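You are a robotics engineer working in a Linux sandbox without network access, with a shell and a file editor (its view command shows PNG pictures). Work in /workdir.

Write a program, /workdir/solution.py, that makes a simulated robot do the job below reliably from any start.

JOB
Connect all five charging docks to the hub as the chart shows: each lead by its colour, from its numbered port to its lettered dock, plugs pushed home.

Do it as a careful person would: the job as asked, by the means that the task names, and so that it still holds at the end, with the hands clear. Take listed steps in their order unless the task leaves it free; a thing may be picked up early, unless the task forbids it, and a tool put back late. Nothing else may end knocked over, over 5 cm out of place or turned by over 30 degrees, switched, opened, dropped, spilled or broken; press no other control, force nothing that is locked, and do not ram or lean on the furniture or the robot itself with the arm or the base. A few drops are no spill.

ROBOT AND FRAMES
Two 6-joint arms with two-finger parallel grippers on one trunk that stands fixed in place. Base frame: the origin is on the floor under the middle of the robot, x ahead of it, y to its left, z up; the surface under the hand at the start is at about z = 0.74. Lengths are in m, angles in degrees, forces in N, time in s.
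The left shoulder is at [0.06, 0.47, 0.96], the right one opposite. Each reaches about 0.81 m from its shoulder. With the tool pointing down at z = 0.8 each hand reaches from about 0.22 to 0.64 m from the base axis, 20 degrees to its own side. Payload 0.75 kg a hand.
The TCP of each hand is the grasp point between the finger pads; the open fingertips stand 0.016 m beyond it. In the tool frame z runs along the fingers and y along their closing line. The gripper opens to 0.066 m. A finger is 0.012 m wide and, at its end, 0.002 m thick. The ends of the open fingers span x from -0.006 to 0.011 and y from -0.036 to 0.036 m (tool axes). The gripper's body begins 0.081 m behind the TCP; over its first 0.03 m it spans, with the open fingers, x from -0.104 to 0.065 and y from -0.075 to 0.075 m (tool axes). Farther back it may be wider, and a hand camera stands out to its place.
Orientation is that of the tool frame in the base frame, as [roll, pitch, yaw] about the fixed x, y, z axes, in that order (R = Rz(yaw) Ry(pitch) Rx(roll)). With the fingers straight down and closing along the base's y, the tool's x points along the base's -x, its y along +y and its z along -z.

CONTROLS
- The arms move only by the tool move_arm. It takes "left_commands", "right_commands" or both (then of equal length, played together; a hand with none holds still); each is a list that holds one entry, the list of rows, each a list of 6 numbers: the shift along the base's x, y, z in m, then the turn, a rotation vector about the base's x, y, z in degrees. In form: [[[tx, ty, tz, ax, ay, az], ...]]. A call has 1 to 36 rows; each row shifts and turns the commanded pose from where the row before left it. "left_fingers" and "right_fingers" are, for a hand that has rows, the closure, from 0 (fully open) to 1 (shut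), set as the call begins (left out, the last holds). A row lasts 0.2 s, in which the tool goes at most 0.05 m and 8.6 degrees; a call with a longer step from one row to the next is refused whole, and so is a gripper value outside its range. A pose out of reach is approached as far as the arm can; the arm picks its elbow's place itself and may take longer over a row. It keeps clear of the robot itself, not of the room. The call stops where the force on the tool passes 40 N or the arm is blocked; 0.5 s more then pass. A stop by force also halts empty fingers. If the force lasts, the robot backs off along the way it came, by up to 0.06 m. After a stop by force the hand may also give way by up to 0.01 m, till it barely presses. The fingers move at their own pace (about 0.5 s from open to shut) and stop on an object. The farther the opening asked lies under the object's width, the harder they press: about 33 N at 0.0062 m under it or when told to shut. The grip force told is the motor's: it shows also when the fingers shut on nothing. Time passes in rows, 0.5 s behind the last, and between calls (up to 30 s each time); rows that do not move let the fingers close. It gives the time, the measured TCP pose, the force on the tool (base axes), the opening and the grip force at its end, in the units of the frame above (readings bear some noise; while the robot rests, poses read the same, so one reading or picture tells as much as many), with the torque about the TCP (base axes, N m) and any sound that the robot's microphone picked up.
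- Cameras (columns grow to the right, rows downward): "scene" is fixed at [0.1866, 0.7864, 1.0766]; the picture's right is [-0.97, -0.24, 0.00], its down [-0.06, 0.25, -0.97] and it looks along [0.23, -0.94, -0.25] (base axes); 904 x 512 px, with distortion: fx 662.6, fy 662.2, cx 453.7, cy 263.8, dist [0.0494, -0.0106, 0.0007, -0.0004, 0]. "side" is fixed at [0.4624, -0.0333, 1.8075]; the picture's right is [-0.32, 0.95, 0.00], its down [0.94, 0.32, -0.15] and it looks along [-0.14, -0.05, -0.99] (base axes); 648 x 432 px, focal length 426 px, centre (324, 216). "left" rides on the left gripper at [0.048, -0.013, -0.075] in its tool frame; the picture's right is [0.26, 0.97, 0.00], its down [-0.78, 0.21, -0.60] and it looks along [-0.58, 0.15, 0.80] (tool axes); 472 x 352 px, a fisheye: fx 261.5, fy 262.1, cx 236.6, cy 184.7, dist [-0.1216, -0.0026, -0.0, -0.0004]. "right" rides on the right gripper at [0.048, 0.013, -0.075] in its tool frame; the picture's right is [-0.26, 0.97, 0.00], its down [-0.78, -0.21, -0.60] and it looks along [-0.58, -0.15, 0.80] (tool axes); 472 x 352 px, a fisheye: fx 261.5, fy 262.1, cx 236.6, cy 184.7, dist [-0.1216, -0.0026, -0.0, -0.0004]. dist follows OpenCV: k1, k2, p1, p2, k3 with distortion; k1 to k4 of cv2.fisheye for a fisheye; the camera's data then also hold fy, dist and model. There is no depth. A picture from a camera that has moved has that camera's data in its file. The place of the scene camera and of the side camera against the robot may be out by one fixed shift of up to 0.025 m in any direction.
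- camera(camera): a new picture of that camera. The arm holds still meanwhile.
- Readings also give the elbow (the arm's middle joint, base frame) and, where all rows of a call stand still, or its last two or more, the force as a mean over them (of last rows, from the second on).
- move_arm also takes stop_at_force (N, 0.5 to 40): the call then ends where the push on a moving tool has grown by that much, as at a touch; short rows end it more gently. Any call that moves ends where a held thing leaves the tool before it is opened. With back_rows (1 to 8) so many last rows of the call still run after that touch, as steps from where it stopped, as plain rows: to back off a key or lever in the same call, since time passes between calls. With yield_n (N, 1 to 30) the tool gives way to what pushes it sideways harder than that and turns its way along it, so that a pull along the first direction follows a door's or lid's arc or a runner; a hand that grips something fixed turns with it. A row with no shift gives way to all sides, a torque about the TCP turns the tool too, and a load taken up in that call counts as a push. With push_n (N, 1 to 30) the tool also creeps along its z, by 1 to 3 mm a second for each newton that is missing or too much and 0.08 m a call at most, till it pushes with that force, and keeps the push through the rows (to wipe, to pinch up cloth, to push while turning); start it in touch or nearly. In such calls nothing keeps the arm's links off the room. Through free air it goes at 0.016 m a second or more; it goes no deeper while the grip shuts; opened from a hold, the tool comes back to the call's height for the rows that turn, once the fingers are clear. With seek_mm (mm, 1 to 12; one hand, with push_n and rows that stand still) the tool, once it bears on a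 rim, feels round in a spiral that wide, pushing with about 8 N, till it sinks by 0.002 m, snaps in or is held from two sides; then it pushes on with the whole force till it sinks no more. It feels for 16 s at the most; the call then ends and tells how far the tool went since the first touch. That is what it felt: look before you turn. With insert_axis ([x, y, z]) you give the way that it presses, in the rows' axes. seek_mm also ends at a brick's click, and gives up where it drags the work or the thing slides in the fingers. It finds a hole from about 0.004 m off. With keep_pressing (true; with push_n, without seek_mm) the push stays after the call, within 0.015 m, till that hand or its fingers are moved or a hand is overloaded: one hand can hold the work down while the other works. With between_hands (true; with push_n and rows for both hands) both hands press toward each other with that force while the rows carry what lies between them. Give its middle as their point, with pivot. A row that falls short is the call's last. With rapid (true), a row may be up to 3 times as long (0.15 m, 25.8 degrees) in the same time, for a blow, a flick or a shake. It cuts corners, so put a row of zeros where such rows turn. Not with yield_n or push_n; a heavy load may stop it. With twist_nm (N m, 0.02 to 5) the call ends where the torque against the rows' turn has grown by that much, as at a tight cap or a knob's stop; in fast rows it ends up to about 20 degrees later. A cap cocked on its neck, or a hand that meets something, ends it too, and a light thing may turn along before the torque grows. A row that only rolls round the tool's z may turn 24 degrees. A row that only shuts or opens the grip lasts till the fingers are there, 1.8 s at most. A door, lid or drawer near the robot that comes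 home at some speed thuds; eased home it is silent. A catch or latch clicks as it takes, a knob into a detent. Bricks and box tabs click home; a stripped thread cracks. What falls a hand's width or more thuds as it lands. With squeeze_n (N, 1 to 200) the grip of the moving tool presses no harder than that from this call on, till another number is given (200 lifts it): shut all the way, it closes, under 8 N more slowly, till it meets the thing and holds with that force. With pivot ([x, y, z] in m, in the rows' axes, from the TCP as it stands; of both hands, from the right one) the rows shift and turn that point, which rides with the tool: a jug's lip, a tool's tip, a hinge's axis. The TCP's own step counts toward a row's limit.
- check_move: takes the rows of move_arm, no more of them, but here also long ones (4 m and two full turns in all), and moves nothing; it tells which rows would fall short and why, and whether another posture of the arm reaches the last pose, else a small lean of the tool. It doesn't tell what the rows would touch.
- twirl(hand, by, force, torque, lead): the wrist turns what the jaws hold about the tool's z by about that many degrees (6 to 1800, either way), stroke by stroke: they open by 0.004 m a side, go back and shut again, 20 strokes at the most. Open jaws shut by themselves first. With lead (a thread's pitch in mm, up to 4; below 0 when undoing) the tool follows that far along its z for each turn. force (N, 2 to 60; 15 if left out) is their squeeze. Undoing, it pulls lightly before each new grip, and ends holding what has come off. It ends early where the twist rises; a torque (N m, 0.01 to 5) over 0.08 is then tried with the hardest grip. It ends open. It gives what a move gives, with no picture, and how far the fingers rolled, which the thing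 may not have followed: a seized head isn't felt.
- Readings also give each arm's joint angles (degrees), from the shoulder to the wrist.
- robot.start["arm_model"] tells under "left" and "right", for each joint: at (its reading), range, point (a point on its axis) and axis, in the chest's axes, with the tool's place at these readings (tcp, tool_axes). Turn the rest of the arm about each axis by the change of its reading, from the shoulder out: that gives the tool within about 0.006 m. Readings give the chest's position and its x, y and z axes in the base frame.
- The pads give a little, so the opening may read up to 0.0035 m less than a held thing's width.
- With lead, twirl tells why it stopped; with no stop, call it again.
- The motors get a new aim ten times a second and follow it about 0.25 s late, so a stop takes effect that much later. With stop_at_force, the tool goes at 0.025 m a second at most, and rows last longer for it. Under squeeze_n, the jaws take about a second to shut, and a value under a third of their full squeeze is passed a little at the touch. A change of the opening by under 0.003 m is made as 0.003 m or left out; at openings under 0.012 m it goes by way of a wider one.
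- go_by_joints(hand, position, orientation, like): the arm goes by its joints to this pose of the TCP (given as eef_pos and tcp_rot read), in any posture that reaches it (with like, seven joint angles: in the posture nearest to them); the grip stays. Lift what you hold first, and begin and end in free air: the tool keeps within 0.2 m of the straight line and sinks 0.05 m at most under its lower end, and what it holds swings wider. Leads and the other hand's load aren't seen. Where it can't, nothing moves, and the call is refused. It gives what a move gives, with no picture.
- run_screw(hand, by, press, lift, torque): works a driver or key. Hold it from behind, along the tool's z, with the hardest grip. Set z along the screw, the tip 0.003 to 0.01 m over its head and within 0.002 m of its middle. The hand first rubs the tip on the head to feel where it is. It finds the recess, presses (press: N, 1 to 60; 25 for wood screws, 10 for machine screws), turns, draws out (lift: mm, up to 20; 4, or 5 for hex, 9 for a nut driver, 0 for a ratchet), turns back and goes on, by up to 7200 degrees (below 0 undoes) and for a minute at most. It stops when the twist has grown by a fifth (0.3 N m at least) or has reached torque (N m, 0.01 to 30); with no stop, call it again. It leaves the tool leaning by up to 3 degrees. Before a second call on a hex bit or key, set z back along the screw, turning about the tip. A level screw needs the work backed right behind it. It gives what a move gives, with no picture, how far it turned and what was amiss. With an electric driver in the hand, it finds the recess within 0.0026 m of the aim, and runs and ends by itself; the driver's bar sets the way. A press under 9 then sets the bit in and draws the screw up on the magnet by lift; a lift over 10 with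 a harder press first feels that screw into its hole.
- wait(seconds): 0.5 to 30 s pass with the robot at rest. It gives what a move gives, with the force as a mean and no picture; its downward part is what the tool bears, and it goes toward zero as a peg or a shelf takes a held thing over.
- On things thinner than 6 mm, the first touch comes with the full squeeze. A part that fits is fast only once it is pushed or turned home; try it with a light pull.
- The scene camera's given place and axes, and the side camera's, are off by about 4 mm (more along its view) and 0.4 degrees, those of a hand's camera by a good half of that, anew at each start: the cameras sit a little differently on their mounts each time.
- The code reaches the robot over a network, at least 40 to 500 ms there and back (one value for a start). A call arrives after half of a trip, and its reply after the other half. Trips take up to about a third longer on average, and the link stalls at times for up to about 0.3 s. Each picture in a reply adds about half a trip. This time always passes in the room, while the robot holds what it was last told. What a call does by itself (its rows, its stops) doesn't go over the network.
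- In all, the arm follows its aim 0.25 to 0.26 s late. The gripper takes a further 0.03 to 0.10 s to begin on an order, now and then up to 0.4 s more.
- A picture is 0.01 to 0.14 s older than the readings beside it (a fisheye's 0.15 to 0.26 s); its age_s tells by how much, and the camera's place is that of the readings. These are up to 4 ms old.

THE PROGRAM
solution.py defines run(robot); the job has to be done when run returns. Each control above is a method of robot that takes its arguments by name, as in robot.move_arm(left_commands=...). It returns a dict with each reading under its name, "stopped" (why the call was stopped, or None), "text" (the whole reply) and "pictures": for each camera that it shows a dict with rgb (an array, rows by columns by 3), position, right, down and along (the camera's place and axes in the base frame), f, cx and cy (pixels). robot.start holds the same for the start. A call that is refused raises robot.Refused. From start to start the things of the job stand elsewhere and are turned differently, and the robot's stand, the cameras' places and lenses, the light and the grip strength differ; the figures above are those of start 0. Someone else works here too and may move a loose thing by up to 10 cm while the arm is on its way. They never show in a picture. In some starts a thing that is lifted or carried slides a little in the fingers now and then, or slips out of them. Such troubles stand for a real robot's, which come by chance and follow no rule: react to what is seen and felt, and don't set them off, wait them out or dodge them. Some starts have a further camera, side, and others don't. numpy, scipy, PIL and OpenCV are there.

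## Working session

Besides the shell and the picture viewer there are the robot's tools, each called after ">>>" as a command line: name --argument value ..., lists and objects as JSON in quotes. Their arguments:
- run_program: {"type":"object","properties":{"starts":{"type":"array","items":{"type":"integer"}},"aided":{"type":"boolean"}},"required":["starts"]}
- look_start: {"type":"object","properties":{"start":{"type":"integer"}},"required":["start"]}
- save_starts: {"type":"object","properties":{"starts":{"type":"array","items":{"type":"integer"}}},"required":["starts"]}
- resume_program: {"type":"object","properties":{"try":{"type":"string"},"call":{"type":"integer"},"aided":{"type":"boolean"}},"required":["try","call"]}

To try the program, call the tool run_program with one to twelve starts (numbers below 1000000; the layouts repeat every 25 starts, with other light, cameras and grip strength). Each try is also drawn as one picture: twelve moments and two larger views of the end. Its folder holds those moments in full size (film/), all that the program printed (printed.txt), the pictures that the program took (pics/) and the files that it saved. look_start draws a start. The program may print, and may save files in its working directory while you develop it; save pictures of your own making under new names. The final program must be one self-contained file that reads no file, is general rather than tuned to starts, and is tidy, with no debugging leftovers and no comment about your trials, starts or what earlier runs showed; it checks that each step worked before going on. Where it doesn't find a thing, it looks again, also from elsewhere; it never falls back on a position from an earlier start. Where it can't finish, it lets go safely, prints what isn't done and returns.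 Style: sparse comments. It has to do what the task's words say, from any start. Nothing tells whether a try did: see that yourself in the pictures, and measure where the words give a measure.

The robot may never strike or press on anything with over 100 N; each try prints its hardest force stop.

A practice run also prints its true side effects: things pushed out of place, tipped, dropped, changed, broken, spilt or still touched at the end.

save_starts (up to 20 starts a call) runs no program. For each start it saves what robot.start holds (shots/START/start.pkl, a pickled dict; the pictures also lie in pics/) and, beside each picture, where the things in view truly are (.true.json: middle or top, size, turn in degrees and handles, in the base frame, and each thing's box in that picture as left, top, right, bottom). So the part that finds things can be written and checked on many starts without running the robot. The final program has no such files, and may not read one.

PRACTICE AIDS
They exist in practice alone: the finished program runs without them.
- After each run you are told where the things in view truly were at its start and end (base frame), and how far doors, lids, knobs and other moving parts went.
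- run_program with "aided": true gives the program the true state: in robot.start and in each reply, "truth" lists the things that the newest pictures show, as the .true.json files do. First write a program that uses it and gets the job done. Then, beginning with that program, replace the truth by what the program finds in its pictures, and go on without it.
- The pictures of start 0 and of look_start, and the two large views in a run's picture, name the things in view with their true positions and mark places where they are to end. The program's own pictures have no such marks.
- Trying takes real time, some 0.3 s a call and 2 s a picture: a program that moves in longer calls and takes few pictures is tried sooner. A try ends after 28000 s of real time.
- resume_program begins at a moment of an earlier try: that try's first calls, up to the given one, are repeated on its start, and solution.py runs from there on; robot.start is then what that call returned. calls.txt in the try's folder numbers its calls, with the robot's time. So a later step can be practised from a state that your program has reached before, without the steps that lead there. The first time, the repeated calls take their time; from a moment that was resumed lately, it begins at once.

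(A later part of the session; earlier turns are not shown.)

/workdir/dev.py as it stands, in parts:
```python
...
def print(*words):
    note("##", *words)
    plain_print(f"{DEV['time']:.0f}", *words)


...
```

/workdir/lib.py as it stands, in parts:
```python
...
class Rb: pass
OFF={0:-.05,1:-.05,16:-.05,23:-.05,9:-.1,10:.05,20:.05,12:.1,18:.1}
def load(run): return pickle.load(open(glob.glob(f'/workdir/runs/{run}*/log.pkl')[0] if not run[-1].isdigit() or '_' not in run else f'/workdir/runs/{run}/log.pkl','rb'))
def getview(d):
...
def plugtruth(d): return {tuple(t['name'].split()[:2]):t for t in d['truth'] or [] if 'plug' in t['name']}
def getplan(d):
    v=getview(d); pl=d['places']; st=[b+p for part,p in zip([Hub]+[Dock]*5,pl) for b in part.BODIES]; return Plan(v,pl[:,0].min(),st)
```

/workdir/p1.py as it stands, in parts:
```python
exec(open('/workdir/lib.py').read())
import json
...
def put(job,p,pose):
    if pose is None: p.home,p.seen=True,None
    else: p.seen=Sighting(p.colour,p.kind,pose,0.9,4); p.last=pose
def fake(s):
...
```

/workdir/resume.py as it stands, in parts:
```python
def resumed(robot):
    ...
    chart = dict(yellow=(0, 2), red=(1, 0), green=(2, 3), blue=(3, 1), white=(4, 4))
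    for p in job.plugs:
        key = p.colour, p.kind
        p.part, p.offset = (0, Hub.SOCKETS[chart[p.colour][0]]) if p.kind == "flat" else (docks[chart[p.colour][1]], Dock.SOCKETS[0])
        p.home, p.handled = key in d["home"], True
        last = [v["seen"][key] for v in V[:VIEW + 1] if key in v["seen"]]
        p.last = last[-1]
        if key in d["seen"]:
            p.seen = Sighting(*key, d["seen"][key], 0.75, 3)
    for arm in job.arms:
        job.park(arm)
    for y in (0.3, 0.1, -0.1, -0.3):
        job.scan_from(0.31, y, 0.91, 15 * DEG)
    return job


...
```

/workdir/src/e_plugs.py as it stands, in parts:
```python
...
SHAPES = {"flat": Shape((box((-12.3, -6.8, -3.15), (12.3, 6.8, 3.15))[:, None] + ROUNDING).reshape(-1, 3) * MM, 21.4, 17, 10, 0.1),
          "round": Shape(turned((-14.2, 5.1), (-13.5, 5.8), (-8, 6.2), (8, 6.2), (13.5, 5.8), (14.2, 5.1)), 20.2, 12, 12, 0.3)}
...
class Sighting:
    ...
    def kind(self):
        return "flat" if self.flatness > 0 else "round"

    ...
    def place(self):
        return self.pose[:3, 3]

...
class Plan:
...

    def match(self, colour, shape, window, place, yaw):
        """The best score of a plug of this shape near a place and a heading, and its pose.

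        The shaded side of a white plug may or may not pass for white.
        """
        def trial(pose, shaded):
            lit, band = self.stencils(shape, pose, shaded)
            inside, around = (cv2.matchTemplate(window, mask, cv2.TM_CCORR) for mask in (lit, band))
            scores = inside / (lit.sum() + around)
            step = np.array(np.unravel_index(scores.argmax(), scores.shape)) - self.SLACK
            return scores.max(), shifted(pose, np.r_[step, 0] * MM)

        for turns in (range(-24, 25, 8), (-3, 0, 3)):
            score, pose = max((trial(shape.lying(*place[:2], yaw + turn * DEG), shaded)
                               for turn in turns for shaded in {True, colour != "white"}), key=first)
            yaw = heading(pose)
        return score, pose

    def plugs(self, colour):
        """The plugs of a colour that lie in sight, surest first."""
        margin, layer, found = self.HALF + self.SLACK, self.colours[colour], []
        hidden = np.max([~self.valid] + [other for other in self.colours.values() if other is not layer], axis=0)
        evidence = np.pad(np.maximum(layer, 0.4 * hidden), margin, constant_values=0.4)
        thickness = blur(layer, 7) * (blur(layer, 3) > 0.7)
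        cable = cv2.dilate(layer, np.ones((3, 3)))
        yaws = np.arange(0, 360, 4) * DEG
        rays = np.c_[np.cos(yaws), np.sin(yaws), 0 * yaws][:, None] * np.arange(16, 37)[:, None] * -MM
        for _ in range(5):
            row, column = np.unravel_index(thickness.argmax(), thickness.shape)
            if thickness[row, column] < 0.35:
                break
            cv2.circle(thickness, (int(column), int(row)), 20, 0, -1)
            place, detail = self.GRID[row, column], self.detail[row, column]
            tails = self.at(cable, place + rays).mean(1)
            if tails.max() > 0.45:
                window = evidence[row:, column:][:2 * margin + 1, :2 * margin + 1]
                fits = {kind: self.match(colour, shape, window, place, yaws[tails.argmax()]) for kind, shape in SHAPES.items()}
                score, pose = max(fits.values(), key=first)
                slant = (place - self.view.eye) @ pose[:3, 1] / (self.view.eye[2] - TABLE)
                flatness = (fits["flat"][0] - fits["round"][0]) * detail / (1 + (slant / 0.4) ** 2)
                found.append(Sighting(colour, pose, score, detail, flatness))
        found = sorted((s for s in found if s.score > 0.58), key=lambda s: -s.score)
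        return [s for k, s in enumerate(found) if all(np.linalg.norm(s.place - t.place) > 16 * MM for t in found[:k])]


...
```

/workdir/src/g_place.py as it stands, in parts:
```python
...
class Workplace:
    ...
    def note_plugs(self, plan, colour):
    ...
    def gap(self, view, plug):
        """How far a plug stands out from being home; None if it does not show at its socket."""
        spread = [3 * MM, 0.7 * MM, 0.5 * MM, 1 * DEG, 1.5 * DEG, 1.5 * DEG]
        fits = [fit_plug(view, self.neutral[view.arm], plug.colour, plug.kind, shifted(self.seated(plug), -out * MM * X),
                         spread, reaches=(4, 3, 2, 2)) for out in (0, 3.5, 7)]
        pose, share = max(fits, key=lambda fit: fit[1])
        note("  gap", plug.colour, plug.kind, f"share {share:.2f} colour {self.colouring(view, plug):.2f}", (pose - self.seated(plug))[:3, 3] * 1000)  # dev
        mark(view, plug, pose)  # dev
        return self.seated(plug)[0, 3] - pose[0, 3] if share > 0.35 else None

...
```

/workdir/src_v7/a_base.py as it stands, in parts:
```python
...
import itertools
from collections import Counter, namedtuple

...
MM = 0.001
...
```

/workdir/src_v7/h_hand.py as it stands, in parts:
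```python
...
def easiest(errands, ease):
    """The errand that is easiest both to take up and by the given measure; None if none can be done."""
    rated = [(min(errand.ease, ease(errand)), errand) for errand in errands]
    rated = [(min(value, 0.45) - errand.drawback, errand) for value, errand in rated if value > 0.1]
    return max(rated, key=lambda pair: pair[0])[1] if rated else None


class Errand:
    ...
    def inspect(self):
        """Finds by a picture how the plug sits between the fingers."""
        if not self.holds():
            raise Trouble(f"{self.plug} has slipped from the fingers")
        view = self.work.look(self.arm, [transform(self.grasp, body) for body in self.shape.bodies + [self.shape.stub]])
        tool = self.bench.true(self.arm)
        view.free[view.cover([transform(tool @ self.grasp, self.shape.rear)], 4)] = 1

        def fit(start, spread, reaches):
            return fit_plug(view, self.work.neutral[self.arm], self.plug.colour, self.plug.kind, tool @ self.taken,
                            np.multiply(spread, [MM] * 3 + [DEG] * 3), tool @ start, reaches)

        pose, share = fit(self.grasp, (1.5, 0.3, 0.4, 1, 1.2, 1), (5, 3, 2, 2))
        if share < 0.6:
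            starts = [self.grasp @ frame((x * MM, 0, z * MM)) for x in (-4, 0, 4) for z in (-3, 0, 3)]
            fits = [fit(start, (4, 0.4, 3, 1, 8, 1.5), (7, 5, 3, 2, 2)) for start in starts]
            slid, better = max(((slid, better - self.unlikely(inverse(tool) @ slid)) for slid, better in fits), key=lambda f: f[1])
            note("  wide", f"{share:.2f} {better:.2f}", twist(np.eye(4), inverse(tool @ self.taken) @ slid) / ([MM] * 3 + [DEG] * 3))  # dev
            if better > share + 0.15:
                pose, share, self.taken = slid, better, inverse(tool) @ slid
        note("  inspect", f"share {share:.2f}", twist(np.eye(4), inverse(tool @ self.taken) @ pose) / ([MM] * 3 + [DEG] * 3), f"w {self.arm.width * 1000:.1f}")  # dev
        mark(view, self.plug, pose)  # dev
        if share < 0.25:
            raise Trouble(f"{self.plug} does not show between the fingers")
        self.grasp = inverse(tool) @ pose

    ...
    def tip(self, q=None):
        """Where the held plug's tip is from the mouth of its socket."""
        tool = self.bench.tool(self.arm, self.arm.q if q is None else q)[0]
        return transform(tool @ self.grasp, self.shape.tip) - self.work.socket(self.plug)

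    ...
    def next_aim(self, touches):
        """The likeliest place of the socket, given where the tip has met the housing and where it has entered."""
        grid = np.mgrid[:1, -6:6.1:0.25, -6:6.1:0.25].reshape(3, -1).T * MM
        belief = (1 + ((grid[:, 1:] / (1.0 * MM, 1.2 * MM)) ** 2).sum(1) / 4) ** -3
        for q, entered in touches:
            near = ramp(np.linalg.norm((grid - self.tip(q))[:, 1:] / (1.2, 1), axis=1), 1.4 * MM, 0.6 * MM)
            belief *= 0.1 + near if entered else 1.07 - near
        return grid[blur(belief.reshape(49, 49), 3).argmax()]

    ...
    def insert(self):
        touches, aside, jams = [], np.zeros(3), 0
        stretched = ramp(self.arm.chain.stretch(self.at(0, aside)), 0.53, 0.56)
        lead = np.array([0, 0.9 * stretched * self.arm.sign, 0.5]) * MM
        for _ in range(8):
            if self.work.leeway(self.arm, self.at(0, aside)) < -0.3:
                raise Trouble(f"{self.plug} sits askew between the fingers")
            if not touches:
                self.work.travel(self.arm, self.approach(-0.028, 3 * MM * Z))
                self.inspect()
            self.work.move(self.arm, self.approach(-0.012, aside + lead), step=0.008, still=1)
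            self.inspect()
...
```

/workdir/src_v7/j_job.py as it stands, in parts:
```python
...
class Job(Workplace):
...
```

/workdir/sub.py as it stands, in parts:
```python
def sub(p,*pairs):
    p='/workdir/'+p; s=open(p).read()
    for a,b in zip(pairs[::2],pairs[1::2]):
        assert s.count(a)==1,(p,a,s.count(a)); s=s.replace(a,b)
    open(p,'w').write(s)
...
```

```bash
cd /workdir; sed -i 's/key=first)/key=itemgetter(0))/; s/key=lambda pair: pair\[0\]/key=itemgetter(0)/; s/key=lambda fit: fit\[1\])/key=itemgetter(1))/; s/key=lambda f: f\[1\])/key=itemgetter(1))/' src/*.py; sed -i 's/^from collections import Counter, namedtuple/from collections import Counter, namedtuple\nfrom operator import itemgetter/' src/a_base.py; grep -c itemgetter src/*.py
sed -i 's/Sighting(p.colour,p.kind,pose,0.9,4)/Sighting(p.colour,pose,0.9,4,1 if p.kind=="flat" else -1)/' p1.py; sed -i 's/Sighting(\*key, d\["seen"\]\[key\], 0.75, 3)/Sighting(p.colour, d["seen"][key], 0.75, 3, 0.1 if p.kind == "flat" else -0.1)/' resume.py
cat > z4.py <<'E'
import sys
exec(open('/workdir/lib.py').read().replace('/src/','/'+sys.argv[1]+'/'))
tot=bad=miss=0; t0=time.time()
for run in sys.argv[2:]:
  for f in sorted(glob.glob(f'runs/{run}*/log.pkl')):
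    D=pickle.load(open(f,'rb')); rb=Rb(); rb.start=D['start']; job=Job(rb); out=[]
    job.plugs=[p for p in job.plugs if p.colour=='white']; job.in_socket=lambda *a:False
    T0={}
    for i,d in enumerate(D['views'][:40]):
        T=plugtruth(d)
        if any(np.linalg.norm(np.subtract(t['centre'],T0.setdefault(k,t)['centre']))>0.008 for k,t in T.items() if k[0]=='white'): break
        if len(d['places'])<1 or not d['tracked'] or d['width']<0.018: continue
        p=getplan(d)
        if p.neutral is None: continue
        job.note_plugs(p,'white')
        for q in job.plugs:
            t=T0.get((q.colour,q.partner.kind)); u=T0.get((q.colour,q.kind))
            if q.seen and t and u:
                tot+=1
                if np.linalg.norm(q.seen.place[:2]-t['centre'][:2])<0.02: bad+=1; out.append(f'{i}{q.kind[0]}')
                elif np.linalg.norm(q.seen.place[:2]-u['centre'][:2])>0.02: miss+=1; out.append(f'{i}?')
    if out: print(f[5:-8],*out)
print(sys.argv[1],tot,'swapped',bad,'false',miss,round(time.time()-t0))
E
(python3 z4.py src_v7 020 021 022 023 > v/o1.txt 2>&1 & python3 z4.py src 020 021 022 023 > v/o2.txt 2>&1; wait); cat v/o1.txt v/o2.txt
```

```text
src/a_base.py:1
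src/b_arm.py:0
src/c_view.py:0
src/d_bench.py:0
src/e_plugs.py:2
src/f_read.py:0
src/g_place.py:1
src/h_hand.py:2
src/i_order.py:1
src/j_job.py:1
020_start16 3? 4?
020_start19 8f 8r
020_start21 0? 1?
020_start22 0? 0? 1? 1? 2? 3? 4? 4r
020_start23 3?
020_start49 8f 8r 9f 9r
021_start51 3? 4?
021_start53 11? 12?
021_start58 4? 4r
021_start63 0? 1?
021_start64 3?
021_start68 8f 8r 9f 9r 10f 10r 11f 11r 12f 12r 13f 13r
022_start86 8f 8r 9f 9r 10f 10r 11f 11r 16f 16r 17f 17r 18f 18r 19f 19r
022_start87 7f 7r
022_start88 4?
022_start89 4?
022_start95 0? 1? 8f 8r
023_start108 3? 4? 5?
023_start114 0? 0? 1? 1? 2? 3?
023_start118 35?
src_v7 1298 swapped 40 false 34 148
020_start16 3? 4?
020_start21 0? 1? 4? 5?
020_start22 0? 0? 1? 1? 2? 2r 3? 3r 4? 4r
020_start23 3?
021_start51 3? 4?
021_start53 4? 11? 12?
021_start58 3? 4? 4r
021_start63 0? 1? 3? 4? 4r 5?
021_start64 3?
021_start65 4?
022_start78 4?
022_start86 4?
022_start88 4?
022_start89 4?
022_start95 0? 1?
023_start105 4?
023_start106 0? 1? 2? 3? 4? 5? 6?
023_start108 3? 4? 5?
023_start114 0? 0? 1? 1? 2? 3? 4?
023_start118 35?
src 1308 swapped 5 false 53 196
```

```bash
cd /workdir; python3 - <<'E'
from sub import *
sub('src/e_plugs.py','''    def match(self, colour, shape, window, place, yaw):
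        """The best score of a plug of this shape near a place and a heading, and its pose.

        The shaded side of a white plug may or may not pass for white.
        """
''','''    def match(self, shape, window, place, yaw, shadings):
        """The best score of a plug of this shape near a place and a heading, and its pose."""
''','for shaded in {True, colour != "white"})','for shaded in shadings)',
'''                fits = {kind: self.match(colour, shape, window, place, yaws[tails.argmax()]) for kind, shape in SHAPES.items()}
''','''                # The shaded side of a white plug may pass for white only from close by.
                shadings = [False] * (colour == "white") + [True] * bool(colour != "white" or detail > 3)
                fits = {kind: self.match(shape, window, place, yaws[tails.argmax()], shadings) for kind, shape in SHAPES.items()}
''')
E
(python3 z4.py src 020 022 > v/o1.txt 2>&1 & python3 z4.py src 021 023 > v/o2.txt 2>&1; wait); cat v/o1.txt v/o2.txt
```

```text
020_start16 3? 4?
020_start21 0? 1?
020_start22 0? 0? 1? 1? 2? 2r 3? 3r 4? 4r
020_start23 3?
022_start88 4?
022_start89 4?
022_start95 0? 1?
src 606 swapped 3 false 16 79
021_start51 3? 4?
021_start53 11? 12?
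021_start58 4? 4r
021_start63 0? 1?
021_start64 3?
023_start108 3? 4? 5?
023_start114 0? 0? 1? 1? 2? 3?
023_start118 35?
src 692 swapped 1 false 18 90
```

```bash
cd /workdir; cat > z5.py <<'E'
import glob,re,sys,numpy as np
S={'flat':[],'round':[]}
for f in sorted(glob.glob('/workdir/runs/02[012389]_*/notes.txt')+glob.glob('/workdir/runs/03*/notes.txt')):
    seq=None
    def flush():
        if seq and any(len(a['p'])>=5 and not a['snap'] for a in seq['a']):
            print(f.split('/')[-2],seq['n'],' | '.join(f"t{a['t'][0]:.1f} {a['p'][min(1,len(a['p'])-1)][1:4]}→{a['p'][-1][0]:.0f}{a['p'][-1][1:4]}"+('S' if a['snap'] else '') for a in seq['a'] if a['p']))
        if seq:
            for a in seq['a']:
                if len(a['p'])>=3: S[seq['k']].append((a['snap'],*a['p'][1][1:4],*a['p'][2][1:4],a['p'][-1][0]))
    for l in open(f):
        m=re.match(r"the (\w+) lead's (\w+) plug \S+ (\w+) (-?\d+) from",l)
        if m: flush(); seq=dict(n=m.group(1)[0]+m.group(2)[0]+m.group(3)[0].upper()+m.group(4),k=m.group(2),a=[])
        nums=lambda:[float(x) for x in re.findall(r'-?\d+\.?\d*',l)]
        if l.strip().startswith('touch'): seq['a'].append(dict(t=nums(),p=[],snap=False))
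        if l.strip().startswith('push') and seq['a']: seq['a'][-1]['p'].append(nums()); seq['a'][-1]['snap']='SNAP' in l
    flush()
np.set_printoptions(precision=2,suppress=True)
for k,v in S.items():
    v=np.array(v,float)
    for s in (1,0): print(k,s,(v[:,0]==s).sum(),v[v[:,0]==s].mean(0)[1:],v[v[:,0]==s].std(0)[1:])
E
python3 z5.py
```

```text
020_start13 wrR22 t-2.3 [-0.2, 0.6, -0.8]→32[7.4, 0.6, -1.0] | t0.3 [3.4, 0.4, -0.8]→21[8.2, 0.6, -0.4]S
020_start49 wrR15 t-2.0 [-0.5, 0.5, -0.9]→32[7.7, 0.5, -0.9] | t-0.2 [0.6, 0.3, -0.6]→24[8.2, 0.3, -0.1]S
022_start87 wrR22 t-3.2 [-3.0, 0.5, -0.7]→12[-3.0, 0.5, -0.7] | t-3.9 [-1.0, 0.1, -1.0]→32[4.2, -0.2, -1.6] | t0.1 [2.5, 0.0, -0.1]→24[9.9, -0.0, -0.0]S
023_start105 wrR22 t-3.3 [-0.5, 0.5, -1.6]→32[2.9, 0.5, -2.4] | t-1.9 [-1.2, 0.3, -2.0]→12[-1.2, 0.3, -2.0] | t-2.3 [-1.3, 0.3, -1.8]→32[1.7, 0.5, -2.1] | t-1.7 [-0.0, 0.5, -1.6]→30[5.9, 0.7, -1.1]S
023_start106 wrR22 t-2.3 [0.5, 0.3, -1.0]→32[3.8, -0.4, -1.7] | t-1.3 [-0.2, 0.0, -1.3]→12[-0.2, 0.0, -1.3] | t-1.2 [-0.1, 0.2, -0.7]→12[-0.1, 0.2, -0.7] | t-1.5 [0.8, -0.2, -0.1]→21[6.3, -0.0, -0.1]S
023_start108 grR22 t-1.5 [1.0, 0.2, -0.6]→32[5.6, 0.1, -1.2] | t-1.4 [-0.0, 0.3, -0.3]→24[6.5, 0.3, -0.0]S
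028_start126 rrL8 t-3.6 [-1.1, 0.1, -0.5]→32[2.5, 0.9, -0.9] | t-1.8 [0.3, 0.4, -0.0]→32[2.8, 0.9, -0.2] | t-2.7 [0.5, 0.5, -0.5]→32[4.1, 1.0, -0.7]
028_start143 wrR22 t-4.3 [-4.1, 1.4, -0.1]→12[-4.1, 1.4, -0.1] | t-2.5 [-1.3, 0.3, -0.4]→32[3.6, 0.9, -1.2] | t-2.3 [-0.4, 0.4, -1.2]→17[-0.1, 0.6, -1.2] | t-2.9 [-1.7, 0.6, -0.6]→32[4.0, 1.5, -1.3] | t-1.8 [-1.1, 0.1, -0.7]→32[3.1, 0.8, -1.1]
flat 1 158 [ 0.94 -0.12  0.63  2.72 -0.16  0.6  21.41] [1.   0.66 0.68 1.57 0.82 0.69 2.25]
flat 0 4 [-4.12 -0.23 -3.95 -3.98 -0.2  -4.03 17.  ] [0.59 1.18 2.21 0.53 1.45 2.29 0.  ]
round 1 157 [ 0.63  0.08 -0.17  2.53  0.07 -0.21 21.25] [0.9  0.45 0.59 1.4  0.53 0.63 1.98]
round 0 14 [-0.49  0.35 -0.83  0.37  0.44 -0.84 30.93] [0.79 0.17 0.46 0.66 0.21 0.43 3.86]
```

```bash
cd /workdir; cat > z6.py <<'E'
import glob,re,sys,numpy as np,cv2
A=[]
for f in sorted(glob.glob('/workdir/runs/02[012389]_*/notes.txt')+glob.glob('/workdir/runs/03*/notes.txt')):
    for l in open(f):
        m=re.match(r"the (\w+) lead's (\w+) plug \S+ (\w+) (-?\d+) from",l)
        if m: k=m.group(2); c=m.group(1); side=m.group(3); n=0
        nums=lambda:[float(x) for x in re.findall(r'-?\d+\.?\d*',l)]
        if l.strip().startswith('touch'): a=dict(k=k,c=c,side=side,t=nums(),p=[],snap=False,n=n); A.append(a); n+=1
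        if l.strip().startswith('push'): a['p'].append(nums()); a['snap']='SNAP' in l
im=np.full((800,1400,3),255,np.uint8)
for i,k in enumerate(('flat','round')):
  for j,side in enumerate(('left','right')):
    o=np.array([350+700*i,200+400*j]); cv2.putText(im,k+' '+side,tuple(o-(330,170)),0,.7,(0,0,0),2)
    for g in range(-4,5): cv2.line(im,tuple(o+(g*60,-190)),tuple(o+(g*60,190)),(200,)*3 if g else (0,0,0)); cv2.line(im,tuple(o+(-300,g*60)),tuple(o+(300,g*60)),(200,)*3 if g else (0,0,0)) if abs(g)<4 else 0
    for a in A:
        if a['k']==k and a['side']==side and a['p']:
            y,z=np.clip(a['t'][1:3],(-5,-3.1),(5,3.1))+np.random.randn(2)*.03; col=(0,160,0) if a['snap'] else (255,0,0) if len(a['p'])>3 else (0,0,255)
            cv2.circle(im,tuple((o+(-y*60,-z*60)).astype(int)),5,col,2 if a['c']=='white' else -1)
cv2.imwrite('v/b.png',im)
E
python3 z6.py
```

```text
(no output)
```

View /workdir/v/b.png

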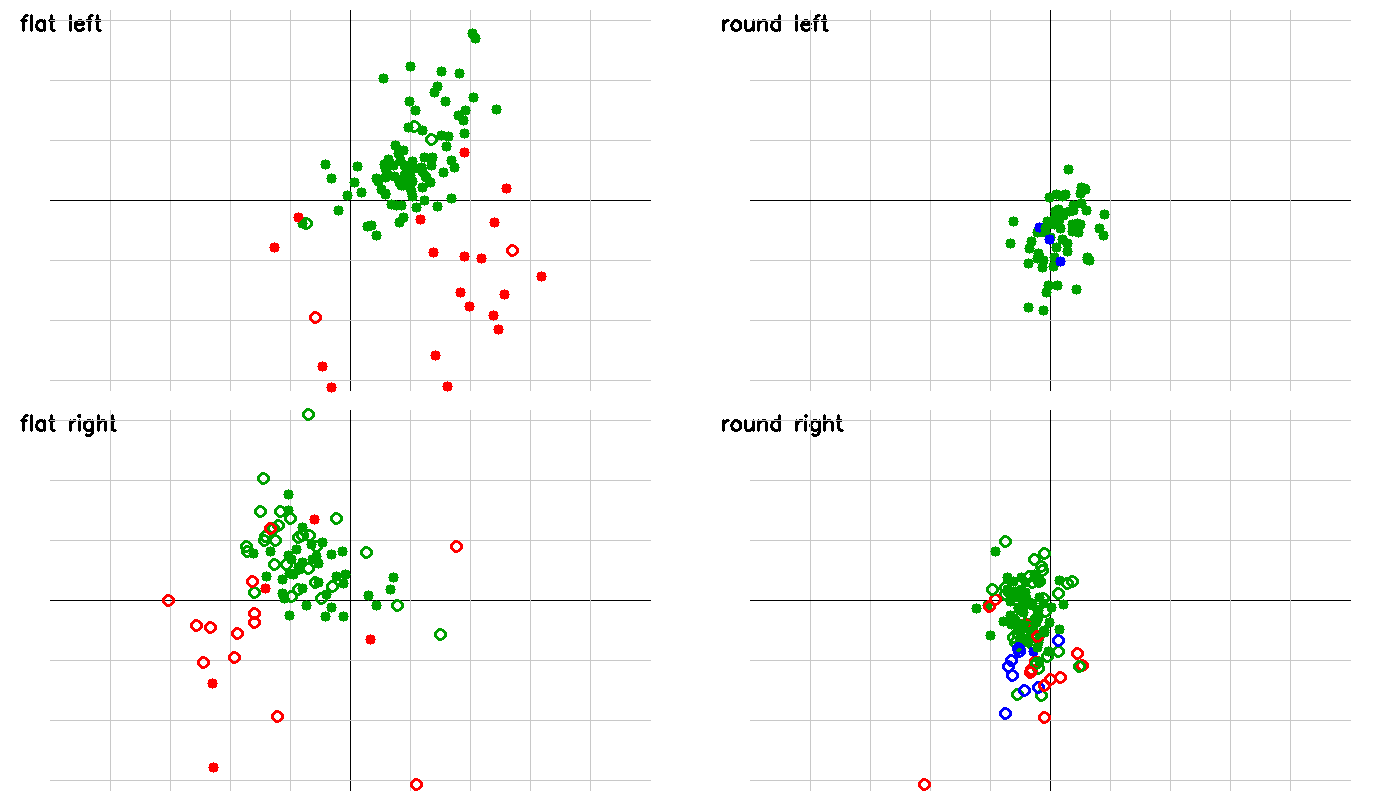

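```bash
cd /workdir; python3 - <<'E'
from sub import *
sub('src/h_hand.py','''        """The likeliest place of the socket, given where the tip has met the housing and where it has entered."""''',
'''        """The likeliest place of the socket, given where the tip has met the housing and where it has jammed on the sill."""''',
'''np.linalg.norm((grid - self.tip(q))[:, 1:] / (1.2, 1), axis=1)''','''np.linalg.norm((grid - self.tip(q) - entered * MM * Z)[:, 1:] / (1.2, 1), axis=1)''',
'''lead = np.array([0, 0.9 * stretched * self.arm.sign, 0.5]) * MM''','''lead = np.array([0, 1.1 * stretched * self.arm.sign, 1]) * MM''')
E
python3 build.py
```

```text
2258 lines
```

>>> run_program --starts '[129,130,133,134,135,136,137,138,139,141]' --aided false

```text
start 129: the program ran to its end; ended at 1478 s after 946 calls; force stops 0; side effects: none; picture: runs/029_start129/film.png
truly, at the start (base frame, m): red lead middle [0.347, 0.118, 0.743]; red flat plug middle [0.47, 0.145, 0.745], turned -99.0 degrees; red round plug middle [0.455, 0.056, 0.746], turned -99.0 degrees; blue lead middle [0.258, -0.325, 0.742]; blue flat plug middle [0.38, -0.316, 0.745], turned -108.0 degrees; blue round plug middle [0.359, -0.406, 0.746], turned -112.0 degrees; yellow lead middle [0.301, -0.071, 0.742]; yellow flat plug middle [0.413, -0.016, 0.745], turned -85.0 degrees; yellow round plug middle [0.421, -0.106, 0.746], turned -85.0 degrees; green lead middle [0.283, 0.159, 0.742]; green flat plug middle [0.399, 0.207, 0.745], turned -88.0 degrees; green round plug middle [0.402, 0.117, 0.746], turned -88.0 degrees; white lead middle [0.309, -0.227, 0.742]; white flat plug middle [0.411, -0.156, 0.745], turned -74.0 degrees; white round plug middle [0.434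, -0.243, 0.746], turned -77.0 degrees; docked battery middle [0.572, 0.16, 0.805], turned -90.0 degrees
truly, at the end (base frame, m): red lead middle [0.464, 0.126, 0.771]; red flat plug middle [0.51, 0.031, 0.774], turned -90.0 degrees; red round plug middle [0.511, 0.25, 0.773], turned -86.0 degrees; blue lead middle [0.424, 0.067, 0.77]; blue flat plug middle [0.511, -0.041, 0.774], turned -90.0 degrees; blue round plug middle [0.511, 0.16, 0.774], turned -90.0 degrees; yellow lead middle [0.41, -0.056, 0.753]; yellow flat plug middle [0.51, 0.067, 0.773], turned -89.0 degrees; yellow round plug middle [0.511, -0.175, 0.774], turned -90.0 degrees; green lead middle [0.43, -0.105, 0.76]; green flat plug middle [0.51, -0.005, 0.774], turned -92.0 degrees; green round plug middle [0.511, -0.264, 0.774], turned -92.0 degrees; white lead middle [0.418, -0.215, 0.755]; white flat plug middle [0.51, -0.077, 0.774], turned -90.0 degrees; white round plug middle [0.511, -0.355, 0.773], turned -90.0 degrees; docked battery middle [0.572, -0.355, 0.805], turned -90.0 degrees
316 the red lead's round plug is not where it was
524 the red lead's round plug cannot be taken up
688 the red lead's round plug cannot be taken up
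891 the red lead's round plug cannot be taken up
1102 the red lead's round plug cannot be taken up
1188 the green lead's round plug is not where it was
1477 calls 946 time 1477.4 cpu 144.375321307

start 130: the program ran to its end; ended at 709 s after 509 calls; force stops 0; side effects: none; picture: runs/029_start130/film.png
truly, at the start (base frame, m): red lead middle [0.3, 0.078, 0.742]; red flat plug middle [0.408, 0.141, 0.745], turned -81.0 degrees; red round plug middle [0.423, 0.052, 0.746], turned -81.0 degrees; blue lead middle [0.253, -0.218, 0.742]; blue flat plug middle [0.379, -0.218, 0.745], turned -111.0 degrees; blue round plug middle [0.347, -0.302, 0.746], turned -111.0 degrees; yellow lead middle [0.328, -0.074, 0.742]; yellow flat plug middle [0.429, 0.0, 0.745], turned -75.0 degrees; yellow round plug middle [0.453, -0.087, 0.746], turned -75.0 degrees; green lead middle [0.381, 0.351, 0.742]; green flat plug middle [0.506, 0.338, 0.745], turned -117.0 degrees; green round plug middle [0.466, 0.258, 0.746], turned -117.0 degrees; white lead middle [0.333, -0.181, 0.744]; white flat plug middle [0.447, -0.139, 0.745], turned -90.0 degrees; white round plug middle [0.447, -0.229, 0.746], turned -90.0 degrees; docked battery middle [0.572, -0.265, 0.805], turned -90.0 degrees
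truly, at the end (base frame, m): red lead middle [0.431, 0.139, 0.757]; red flat plug middle [0.51, 0.031, 0.774], turned -90.0 degrees; red round plug middle [0.511, 0.25, 0.774], turned -90.0 degrees; blue lead middle [0.427, 0.078, 0.767]; blue flat plug middle [0.51, -0.041, 0.774], turned -90.0 degrees; blue round plug middle [0.511, 0.16, 0.773], turned -90.0 degrees; yellow lead middle [0.41, -0.056, 0.753]; yellow flat plug middle [0.51, 0.067, 0.774], turned -90.0 degrees; yellow round plug middle [0.511, -0.175, 0.774], turned -90.0 degrees; green lead middle [0.413, -0.135, 0.757]; green flat plug middle [0.51, -0.005, 0.774], turned -89.0 degrees; green round plug middle [0.51, -0.265, 0.773], turned -89.0 degrees; white lead middle [0.42, -0.214, 0.754]; white flat plug middle [0.51, -0.077, 0.773], turned -90.0 degrees; white round plug middle [0.511, -0.355, 0.773], turned -90.0 degrees; docked battery middle [0.572, -0.355, 0.805], turned -90.0 degrees
709 calls 509 time 708.7 cpu 74.614341709

start 133: the program ran to its end; ended at 832 s after 567 calls; force stops 0; side effects: none; picture: runs/029_start133/film.png
truly, at the start (base frame, m): red lead middle [0.308, -0.056, 0.742]; red flat plug middle [0.395, 0.035, 0.745], turned -68.0 degrees; red round plug middle [0.428, -0.043, 0.746], turned -62.0 degrees; blue lead middle [0.348, -0.372, 0.742]; blue flat plug middle [0.455, -0.307, 0.745], turned -79.0 degrees; blue round plug middle [0.472, -0.395, 0.746], turned -79.0 degrees; yellow lead middle [0.342, -0.06, 0.743]; yellow flat plug middle [0.46, -0.006, 0.745], turned -91.0 degrees; yellow round plug middle [0.456, -0.099, 0.746], turned -81.0 degrees; green lead middle [0.361, 0.34, 0.742]; green flat plug middle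 [0.485, 0.322, 0.745], turned -119.0 degrees; green round plug middle [0.442, 0.244, 0.746], turned -119.0 degrees; white lead middle [0.289, -0.282, 0.742]; white flat plug middle [0.365, -0.183, 0.745], turned -58.0 degrees; white round plug middle [0.413, -0.259, 0.746], turned -58.0 degrees; docked battery middle [0.572, 0.16, 0.805], turned -90.0 degrees
truly, at the end (base frame, m): red lead middle [0.432, 0.164, 0.766]; red flat plug middle [0.51, 0.031, 0.774], turned -90.0 degrees; red round plug middle [0.511, 0.25, 0.774], turned -89.0 degrees; blue lead middle [0.426, 0.078, 0.767]; blue flat plug middle [0.51, -0.041, 0.774], turned -90.0 degrees; blue round plug middle [0.511, 0.16, 0.774], turned -90.0 degrees; yellow lead middle [0.41, -0.055, 0.753]; yellow flat plug middle [0.51, 0.067, 0.774], turned -89.0 degrees; yellow round plug middle [0.511, -0.175, 0.774], turned -90.0 degrees; green lead middle [0.413, -0.134, 0.758]; green flat plug middle [0.51, -0.005, 0.774], turned -90.0 degrees; green round plug middle [0.511, -0.265, 0.774], turned -90.0 degrees; white lead middle [0.418, -0.216, 0.756]; white flat plug middle [0.511, -0.077, 0.774], turned -90.0 degrees; white round plug middle [0.511, -0.355, 0.774], turned -90.0 degrees; docked battery middle [0.572, -0.355, 0.805], turned -90.0 degrees
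426 the red lead's round plug does not show from close by
738 a cable lies across the green lead's round plug
832 calls 567 time 831.5 cpu 84.533168129

start 134: the program ran to its end; ended at 764 s after 627 calls; force stops 0; side effects: none; picture: runs/029_start134/film.png
truly, at the start (base frame, m): red lead middle [0.34, -0.075, 0.742]; red flat plug middle [0.464, -0.064, 0.745], turned -106.0 degrees; red round plug middle [0.44, -0.15, 0.746], turned -108.0 degrees; blue lead middle [0.322, -0.508, 0.742]; blue flat plug middle [0.396, -0.407, 0.745], turned -57.0 degrees; blue round plug middle [0.445, -0.482, 0.746], turned -57.0 degrees; yellow lead middle [0.338, -0.136, 0.743]; yellow flat plug middle [0.458, -0.106, 0.745], turned -96.0 degrees; yellow round plug middle [0.449, -0.195, 0.746], turned -96.0 degrees; green lead middle [0.343, 0.053, 0.742]; green flat plug middle [0.422, 0.151, 0.745], turned -60.0 degrees; green round plug middle [0.467, 0.073, 0.746], turned -60.0 degrees; white lead middle [0.312, -0.276, 0.742]; white flat plug middle [0.432, -0.241, 0.745], turned -95.0 degrees; white round plug middle [0.424, -0.331, 0.746], turned -95.0 degrees; docked battery middle [0.572, -0.365, 0.805], turned -90.0 degrees
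truly, at the end (base frame, m): red lead middle [0.433, 0.065, 0.766]; red flat plug middle [0.511, -0.069, 0.774], turned -90.0 degrees; red round plug middle [0.511, 0.15, 0.774], turned -90.0 degrees; blue lead middle [0.429, -0.017, 0.766]; blue flat plug middle [0.51, -0.141, 0.774], turned -91.0 degrees; blue round plug middle [0.51, 0.06, 0.773], turned -91.0 degrees; yellow lead middle [0.41, -0.154, 0.753]; yellow flat plug middle [0.51, -0.033, 0.774], turned -90.0 degrees; yellow round plug middle [0.511, -0.275, 0.774], turned -90.0 degrees; green lead middle [0.413, -0.235, 0.757]; green flat plug middle [0.51, -0.105, 0.774], turned -90.0 degrees; green round plug middle [0.511, -0.365, 0.774], turned -90.0 degrees; white lead middle [0.418, -0.316, 0.757]; white flat plug middle [0.511, -0.177, 0.774], turned -90.0 degrees; white round plug middle [0.511, -0.455, 0.774], turned -90.0 degrees; docked battery middle [0.572, -0.365, 0.805], turned -90.0 degrees
254 the white lead's flat plug does not go into its socket
380 the red lead's flat plug has to be taken another way
445 the red lead's round plug is not where it was
620 the blue lead's round plug has to be taken another way
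764 calls 627 time 764.0 cpu 81.211730902

start 135: the program ran to its end; ended at 590 s after 493 calls; force stops 0; side effects: none; picture: runs/029_start135/film.png
truly, at the start (base frame, m): red lead middle [0.271, 0.125, 0.743]; red flat plug middle [0.388, 0.166, 0.745], turned -92.0 degrees; red round plug middle [0.387, 0.075, 0.746], turned -93.0 degrees; blue lead middle [0.365, -0.344, 0.742]; blue flat plug middle [0.478, -0.289, 0.745], turned -85.0 degrees; blue round plug middle [0.486, -0.379, 0.746], turned -85.0 degrees; yellow lead middle [0.341, 0.047, 0.742]; yellow flat plug middle [0.453, 0.081, 0.745], turned -104.0 degrees; yellow round plug middle [0.46, -0.01, 0.746], turned -93.0 degrees; green lead middle [0.295, 0.255, 0.742]; green flat plug middle [0.368, 0.357, 0.745], turned -56.0 degrees; green round plug middle [0.418, 0.282, 0.746], turned -56.0 degrees; white lead middle [0.264, -0.168, 0.742]; white flat plug middle [0.368, -0.098, 0.745], turned -77.0 degrees; white round plug middle [0.388, -0.186, 0.746], turned -77.0 degrees; docked battery middle [0.572, 0.21, 0.805], turned -90.0 degrees
truly, at the end (base frame, m): red lead middle [0.431, 0.19, 0.759]; red flat plug middle [0.51, 0.081, 0.774], turned -90.0 degrees; red round plug middle [0.511, 0.3, 0.774], turned -90.0 degrees; blue lead middle [0.426, 0.128, 0.767]; blue flat plug middle [0.51, 0.009, 0.774], turned -91.0 degrees; blue round plug middle [0.511, 0.21, 0.774], turned -90.0 degrees; yellow lead middle [0.41, -0.006, 0.754]; yellow flat plug middle [0.51, 0.117, 0.774], turned -90.0 degrees; yellow round plug middle [0.511, -0.125, 0.774], turned -90.0 degrees; green lead middle [0.413, -0.084, 0.756]; green flat plug middle [0.51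, 0.045, 0.774], turned -90.0 degrees; green round plug middle [0.51, -0.215, 0.773], turned -91.0 degrees; white lead middle [0.418, -0.166, 0.756]; white flat plug middle [0.511, -0.027, 0.774], turned -90.0 degrees; white round plug middle [0.511, -0.305, 0.774], turned -90.0 degrees; docked battery middle [0.572, -0.305, 0.805], turned -90.0 degrees
590 calls 493 time 589.6 cpu 65.416373826

start 136: the program ran to its end; ended at 740 s after 565 calls; force stops 0; side effects: none; picture: runs/029_start136/film.png
truly, at the start (base frame, m): red lead middle [0.337, 0.148, 0.743]; red flat plug middle [0.459, 0.137, 0.745], turned -112.0 degrees; red round plug middle [0.424, 0.055, 0.746], turned -116.0 degrees; blue lead middle [0.262, -0.306, 0.742]; blue flat plug middle [0.351, -0.219, 0.745], turned -67.0 degrees; blue round plug middle [0.387, -0.301, 0.746], turned -67.0 degrees; yellow lead middle [0.294, -0.052, 0.742]; yellow flat plug middle [0.414, -0.02, 0.745], turned -96.0 degrees; yellow round plug middle [0.405, -0.109, 0.746], turned -96.0 degrees; green lead middle [0.354, 0.185, 0.743]; green flat plug middle [0.414, 0.295, 0.745], turned -50.0 degrees; green round plug middle [0.472, 0.226, 0.746], turned -52.0 degrees; white lead middle [0.365, -0.179, 0.744]; white flat plug middle [0.477, -0.125, 0.745], turned -86.0 degrees; white round plug middle [0.483, -0.214, 0.746], turned -86.0 degrees; docked battery middle [0.572, -0.265, 0.805], turned -90.0 degrees
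truly, at the end (base frame, m): red lead middle [0.431, 0.139, 0.758]; red flat plug middle [0.51, 0.031, 0.774], turned -90.0 degrees; red round plug middle [0.511, 0.25, 0.774], turned -90.0 degrees; blue lead middle [0.426, 0.075, 0.767]; blue flat plug middle [0.51, -0.041, 0.774], turned -90.0 degrees; blue round plug middle [0.511, 0.16, 0.774], turned -89.0 degrees; yellow lead middle [0.41, -0.056, 0.753]; yellow flat plug middle [0.51, 0.067, 0.774], turned -90.0 degrees; yellow round plug middle [0.511, -0.175, 0.774], turned -90.0 degrees; green lead middle [0.413, -0.134, 0.757]; green flat plug middle [0.51, -0.005, 0.774], turned -90.0 degrees; green round plug middle [0.51, -0.265, 0.773], turned -89.0 degrees; white lead middle [0.419, -0.216, 0.755]; white flat plug middle [0.51, -0.077, 0.774], turned -90.0 degrees; white round plug middle [0.511, -0.355, 0.774], turned -89.0 degrees; docked battery middle [0.572, -0.355, 0.805], turned -90.0 degrees
740 calls 565 time 740.0 cpu 77.661450626

start 137: the program ran to its end; ended at 772 s after 609 calls; force stops 0; side effects: none; picture: runs/029_start137/film.png
truly, at the start (base frame, m): red lead middle [0.257, 0.181, 0.743]; red flat plug middle [0.373, 0.227, 0.745], turned -92.0 degrees; red round plug middle [0.374, 0.121, 0.746], turned -98.0 degrees; blue lead middle [0.29, -0.29, 0.742]; blue flat plug middle [0.409, -0.25, 0.745], turned -92.0 degrees; blue round plug middle [0.405, -0.339, 0.746], turned -92.0 degrees; yellow lead middle [0.348, 0.11, 0.742]; yellow flat plug middle [0.435, 0.198, 0.745], turned -70.0 degrees; yellow round plug middle [0.474, 0.117, 0.746], turned -67.0 degrees; green lead middle [0.327, 0.439, 0.742]; green flat plug middle [0.452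, 0.443, 0.745], turned -109.0 degrees; green round plug middle [0.423, 0.358, 0.746], turned -109.0 degrees; white lead middle [0.338, -0.048, 0.742]; white flat plug middle [0.463, -0.039, 0.745], turned -107.0 degrees; white round plug middle [0.437, -0.125, 0.746], turned -107.0 degrees; docked battery middle [0.572, 0.26, 0.805], turned -90.0 degrees
truly, at the end (base frame, m): red lead middle [0.425, 0.253, 0.768]; red flat plug middle [0.509, 0.131, 0.774], turned -91.0 degrees; red round plug middle [0.511, 0.35, 0.774], turned -90.0 degrees; blue lead middle [0.42, 0.165, 0.769]; blue flat plug middle [0.511, 0.059, 0.774], turned -90.0 degrees; blue round plug middle [0.511, 0.26, 0.774], turned -90.0 degrees; yellow lead middle [0.409, 0.045, 0.754]; yellow flat plug middle [0.51, 0.167, 0.774], turned -90.0 degrees; yellow round plug middle [0.51, -0.075, 0.773], turned -90.0 degrees; green lead middle [0.413, -0.035, 0.757]; green flat plug middle [0.51, 0.095, 0.774], turned -90.0 degrees; green round plug middle [0.511, -0.165, 0.774], turned -90.0 degrees; white lead middle [0.418, -0.116, 0.754]; white flat plug middle [0.51, 0.023, 0.774], turned -90.0 degrees; white round plug middle [0.51, -0.255, 0.773], turned -90.0 degrees; docked battery middle [0.572, 0.35, 0.805], turned -90.0 degrees
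271 a cable lies across the red lead's flat plug
386 the red lead's flat plug does not go into its socket
455 the red lead's round plug does not show from close by
699 the blue lead's round plug does not show from close by
772 calls 609 time 771.6 cpu 70.178333759

start 138: the program ran to its end; ended at 945 s after 645 calls; force stops 0; side effects: none; picture: runs/029_start138/film.png
truly, at the start (base frame, m): red lead middle [0.311, 0.146, 0.743]; red flat plug middle [0.435, 0.126, 0.745], turned -120.0 degrees; red round plug middle [0.389, 0.049, 0.746], turned -120.0 degrees; blue lead middle [0.311, -0.44, 0.742]; blue flat plug middle [0.404, -0.357, 0.745], turned -69.0 degrees; blue round plug middle [0.437, -0.441, 0.746], turned -69.0 degrees; yellow lead middle [0.337, -0.12, 0.742]; yellow flat plug middle [0.428, -0.033, 0.745], turned -67.0 degrees; yellow round plug middle [0.463, -0.116, 0.746], turned -67.0 degrees; green lead middle [0.327, 0.198, 0.743]; green flat plug middle [0.416, 0.278, 0.745], turned -73.0 degrees; green round plug middle [0.457, 0.197, 0.746], turned -70.0 degrees; white lead middle [0.298, -0.268, 0.742]; white flat plug middle [0.376, -0.17, 0.745], turned -59.0 degrees; white round plug middle [0.422, -0.247, 0.746], turned -59.0 degrees; docked battery middle [0.572, 0.16, 0.805], turned -90.0 degrees
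truly, at the end (base frame, m): red lead middle [0.424, 0.148, 0.768]; red flat plug middle [0.51, 0.031, 0.774], turned -90.0 degrees; red round plug middle [0.51, 0.25, 0.773], turned -89.0 degrees; blue lead middle [0.427, 0.08, 0.767]; blue flat plug middle [0.51, -0.041, 0.774], turned -91.0 degrees; blue round plug middle [0.511, 0.16, 0.773], turned -90.0 degrees; yellow lead middle [0.41, -0.054, 0.754]; yellow flat plug middle [0.51, 0.067, 0.774], turned -90.0 degrees; yellow round plug middle [0.511, -0.175, 0.774], turned -90.0 degrees; green lead middle [0.413, -0.133, 0.757]; green flat plug middle [0.51, -0.005, 0.774], turned -90.0 degrees; green round plug middle [0.511, -0.265, 0.774], turned -91.0 degrees; white lead middle [0.418, -0.216, 0.755]; white flat plug middle [0.51, -0.077, 0.774], turned -90.0 degrees; white round plug middle [0.511, -0.355, 0.773], turned -89.0 degrees; docked battery middle [0.572, -0.355, 0.805], turned -90.0 degrees
393 the red lead's round plug is not where it was
421 a cable lies across the green lead's round plug
425 the green lead's round plug is not where it was
524 the red lead's round plug does not go into its socket
945 calls 645 time 944.6 cpu 87.156707538

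start 139: the program ran to its end; ended at 845 s after 536 calls; force stops 0; side effects: none; picture: runs/029_start139/film.png
truly, at the start (base frame, m): red lead middle [0.266, 0.048, 0.742]; red flat plug middle [0.37, 0.124, 0.745], turned -71.0 degrees; red round plug middle [0.386, 0.037, 0.746], turned -77.0 degrees; blue lead middle [0.301, -0.284, 0.742]; blue flat plug middle [0.429, -0.304, 0.745], turned -124.0 degrees; blue round plug middle [0.378, -0.378, 0.746], turned -125.0 degrees; yellow lead middle [0.314, -0.057, 0.742]; yellow flat plug middle [0.436, -0.033, 0.745], turned -101.0 degrees; yellow round plug middle [0.421, -0.122, 0.746], turned -100.0 degrees; green lead middle [0.321, 0.2, 0.742]; green flat plug middle [0.4, 0.296, 0.745], turned -61.0 degrees; green round plug middle [0.445, 0.218, 0.746], turned -61.0 degrees; white lead middle [0.271, -0.168, 0.742]; white flat plug middle [0.395, -0.179, 0.745], turned -116.0 degrees; white round plug middle [0.356, -0.26, 0.746], turned -116.0 degrees; docked battery middle [0.572, -0.265, 0.805], turned -90.0 degrees
truly, at the end (base frame, m): red lead middle [0.435, 0.167, 0.765]; red flat plug middle [0.511, 0.031, 0.774], turned -90.0 degrees; red round plug middle [0.511, 0.25, 0.774], turned -90.0 degrees; blue lead middle [0.429, 0.077, 0.767]; blue flat plug middle [0.51, -0.041, 0.774], turned -90.0 degrees; blue round plug middle [0.511, 0.16, 0.774], turned -90.0 degrees; yellow lead middle [0.41, -0.054, 0.754]; yellow flat plug middle [0.51, 0.067, 0.774], turned -90.0 degrees; yellow round plug middle [0.511, -0.175, 0.774], turned -90.0 degrees; green lead middle [0.413, -0.135, 0.757]; green flat plug middle [0.51, -0.005, 0.774], turned -89.0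 degrees; green round plug middle [0.511, -0.265, 0.773], turned -89.0 degrees; white lead middle [0.418, -0.216, 0.755]; white flat plug middle [0.51, -0.078, 0.774], turned -90.0 degrees; white round plug middle [0.51, -0.355, 0.773], turned -90.0 degrees; docked battery middle [0.572, -0.355, 0.805], turned -90.0 degrees
845 calls 536 time 844.6 cpu 69.829957499

start 141: the program ran to its end; ended at 666 s after 499 calls; force stops 0; side effects: none; picture: runs/029_start141/film.png
truly, at the start (base frame, m): red lead middle [0.343, 0.031, 0.742]; red flat plug middle [0.462, 0.069, 0.745], turned -93.0 degrees; red round plug middle [0.457, -0.02, 0.746], turned -93.0 degrees; blue lead middle [0.31, -0.493, 0.742]; blue flat plug middle [0.404, -0.41, 0.745], turned -69.0 degrees; blue round plug middle [0.435, -0.494, 0.746], turned -69.0 degrees; yellow lead middle [0.319, -0.143, 0.742]; yellow flat plug middle [0.434, -0.093, 0.745], turned -88.0 degrees; yellow round plug middle [0.438, -0.183, 0.746], turned -88.0 degrees; green lead middle [0.373, 0.292, 0.742]; green flat plug middle [0.494, 0.327, 0.745], turned -95.0 degrees; green round plug middle [0.486, 0.237, 0.746], turned -95.0 degrees; white lead middle [0.271, -0.304, 0.742]; white flat plug middle [0.37, -0.227, 0.745], turned -73.0 degrees; white round plug middle [0.397, -0.313, 0.746], turned -73.0 degrees; docked battery middle [0.572, 0.11, 0.805], turned -90.0 degrees
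truly, at the end (base frame, m): red lead middle [0.432, 0.089, 0.758]; red flat plug middle [0.51, -0.019, 0.774], turned -90.0 degrees; red round plug middle [0.511, 0.2, 0.774], turned -90.0 degrees; blue lead middle [0.426, 0.028, 0.766]; blue flat plug middle [0.51, -0.091, 0.774], turned -92.0 degrees; blue round plug middle [0.511, 0.11, 0.773], turned -90.0 degrees; yellow lead middle [0.41, -0.106, 0.753]; yellow flat plug middle [0.51, 0.016, 0.774], turned -89.0 degrees; yellow round plug middle [0.511, -0.225, 0.774], turned -90.0 degrees; green lead middle [0.413, -0.184, 0.758]; green flat plug middle [0.51, -0.055, 0.774], turned -90.0 degrees; green round plug middle [0.511, -0.315, 0.774], turned -90.0 degrees; white lead middle [0.418, -0.266, 0.756]; white flat plug middle [0.51, -0.128, 0.774], turned -90.0 degrees; white round plug middle [0.511, -0.405, 0.773], turned -90.0 degrees; docked battery middle [0.572, -0.405, 0.805], turned -90.0 degrees
312 the red lead's round plug has to be taken another way
666 calls 499 time 665.6 cpu 67.074813136
```

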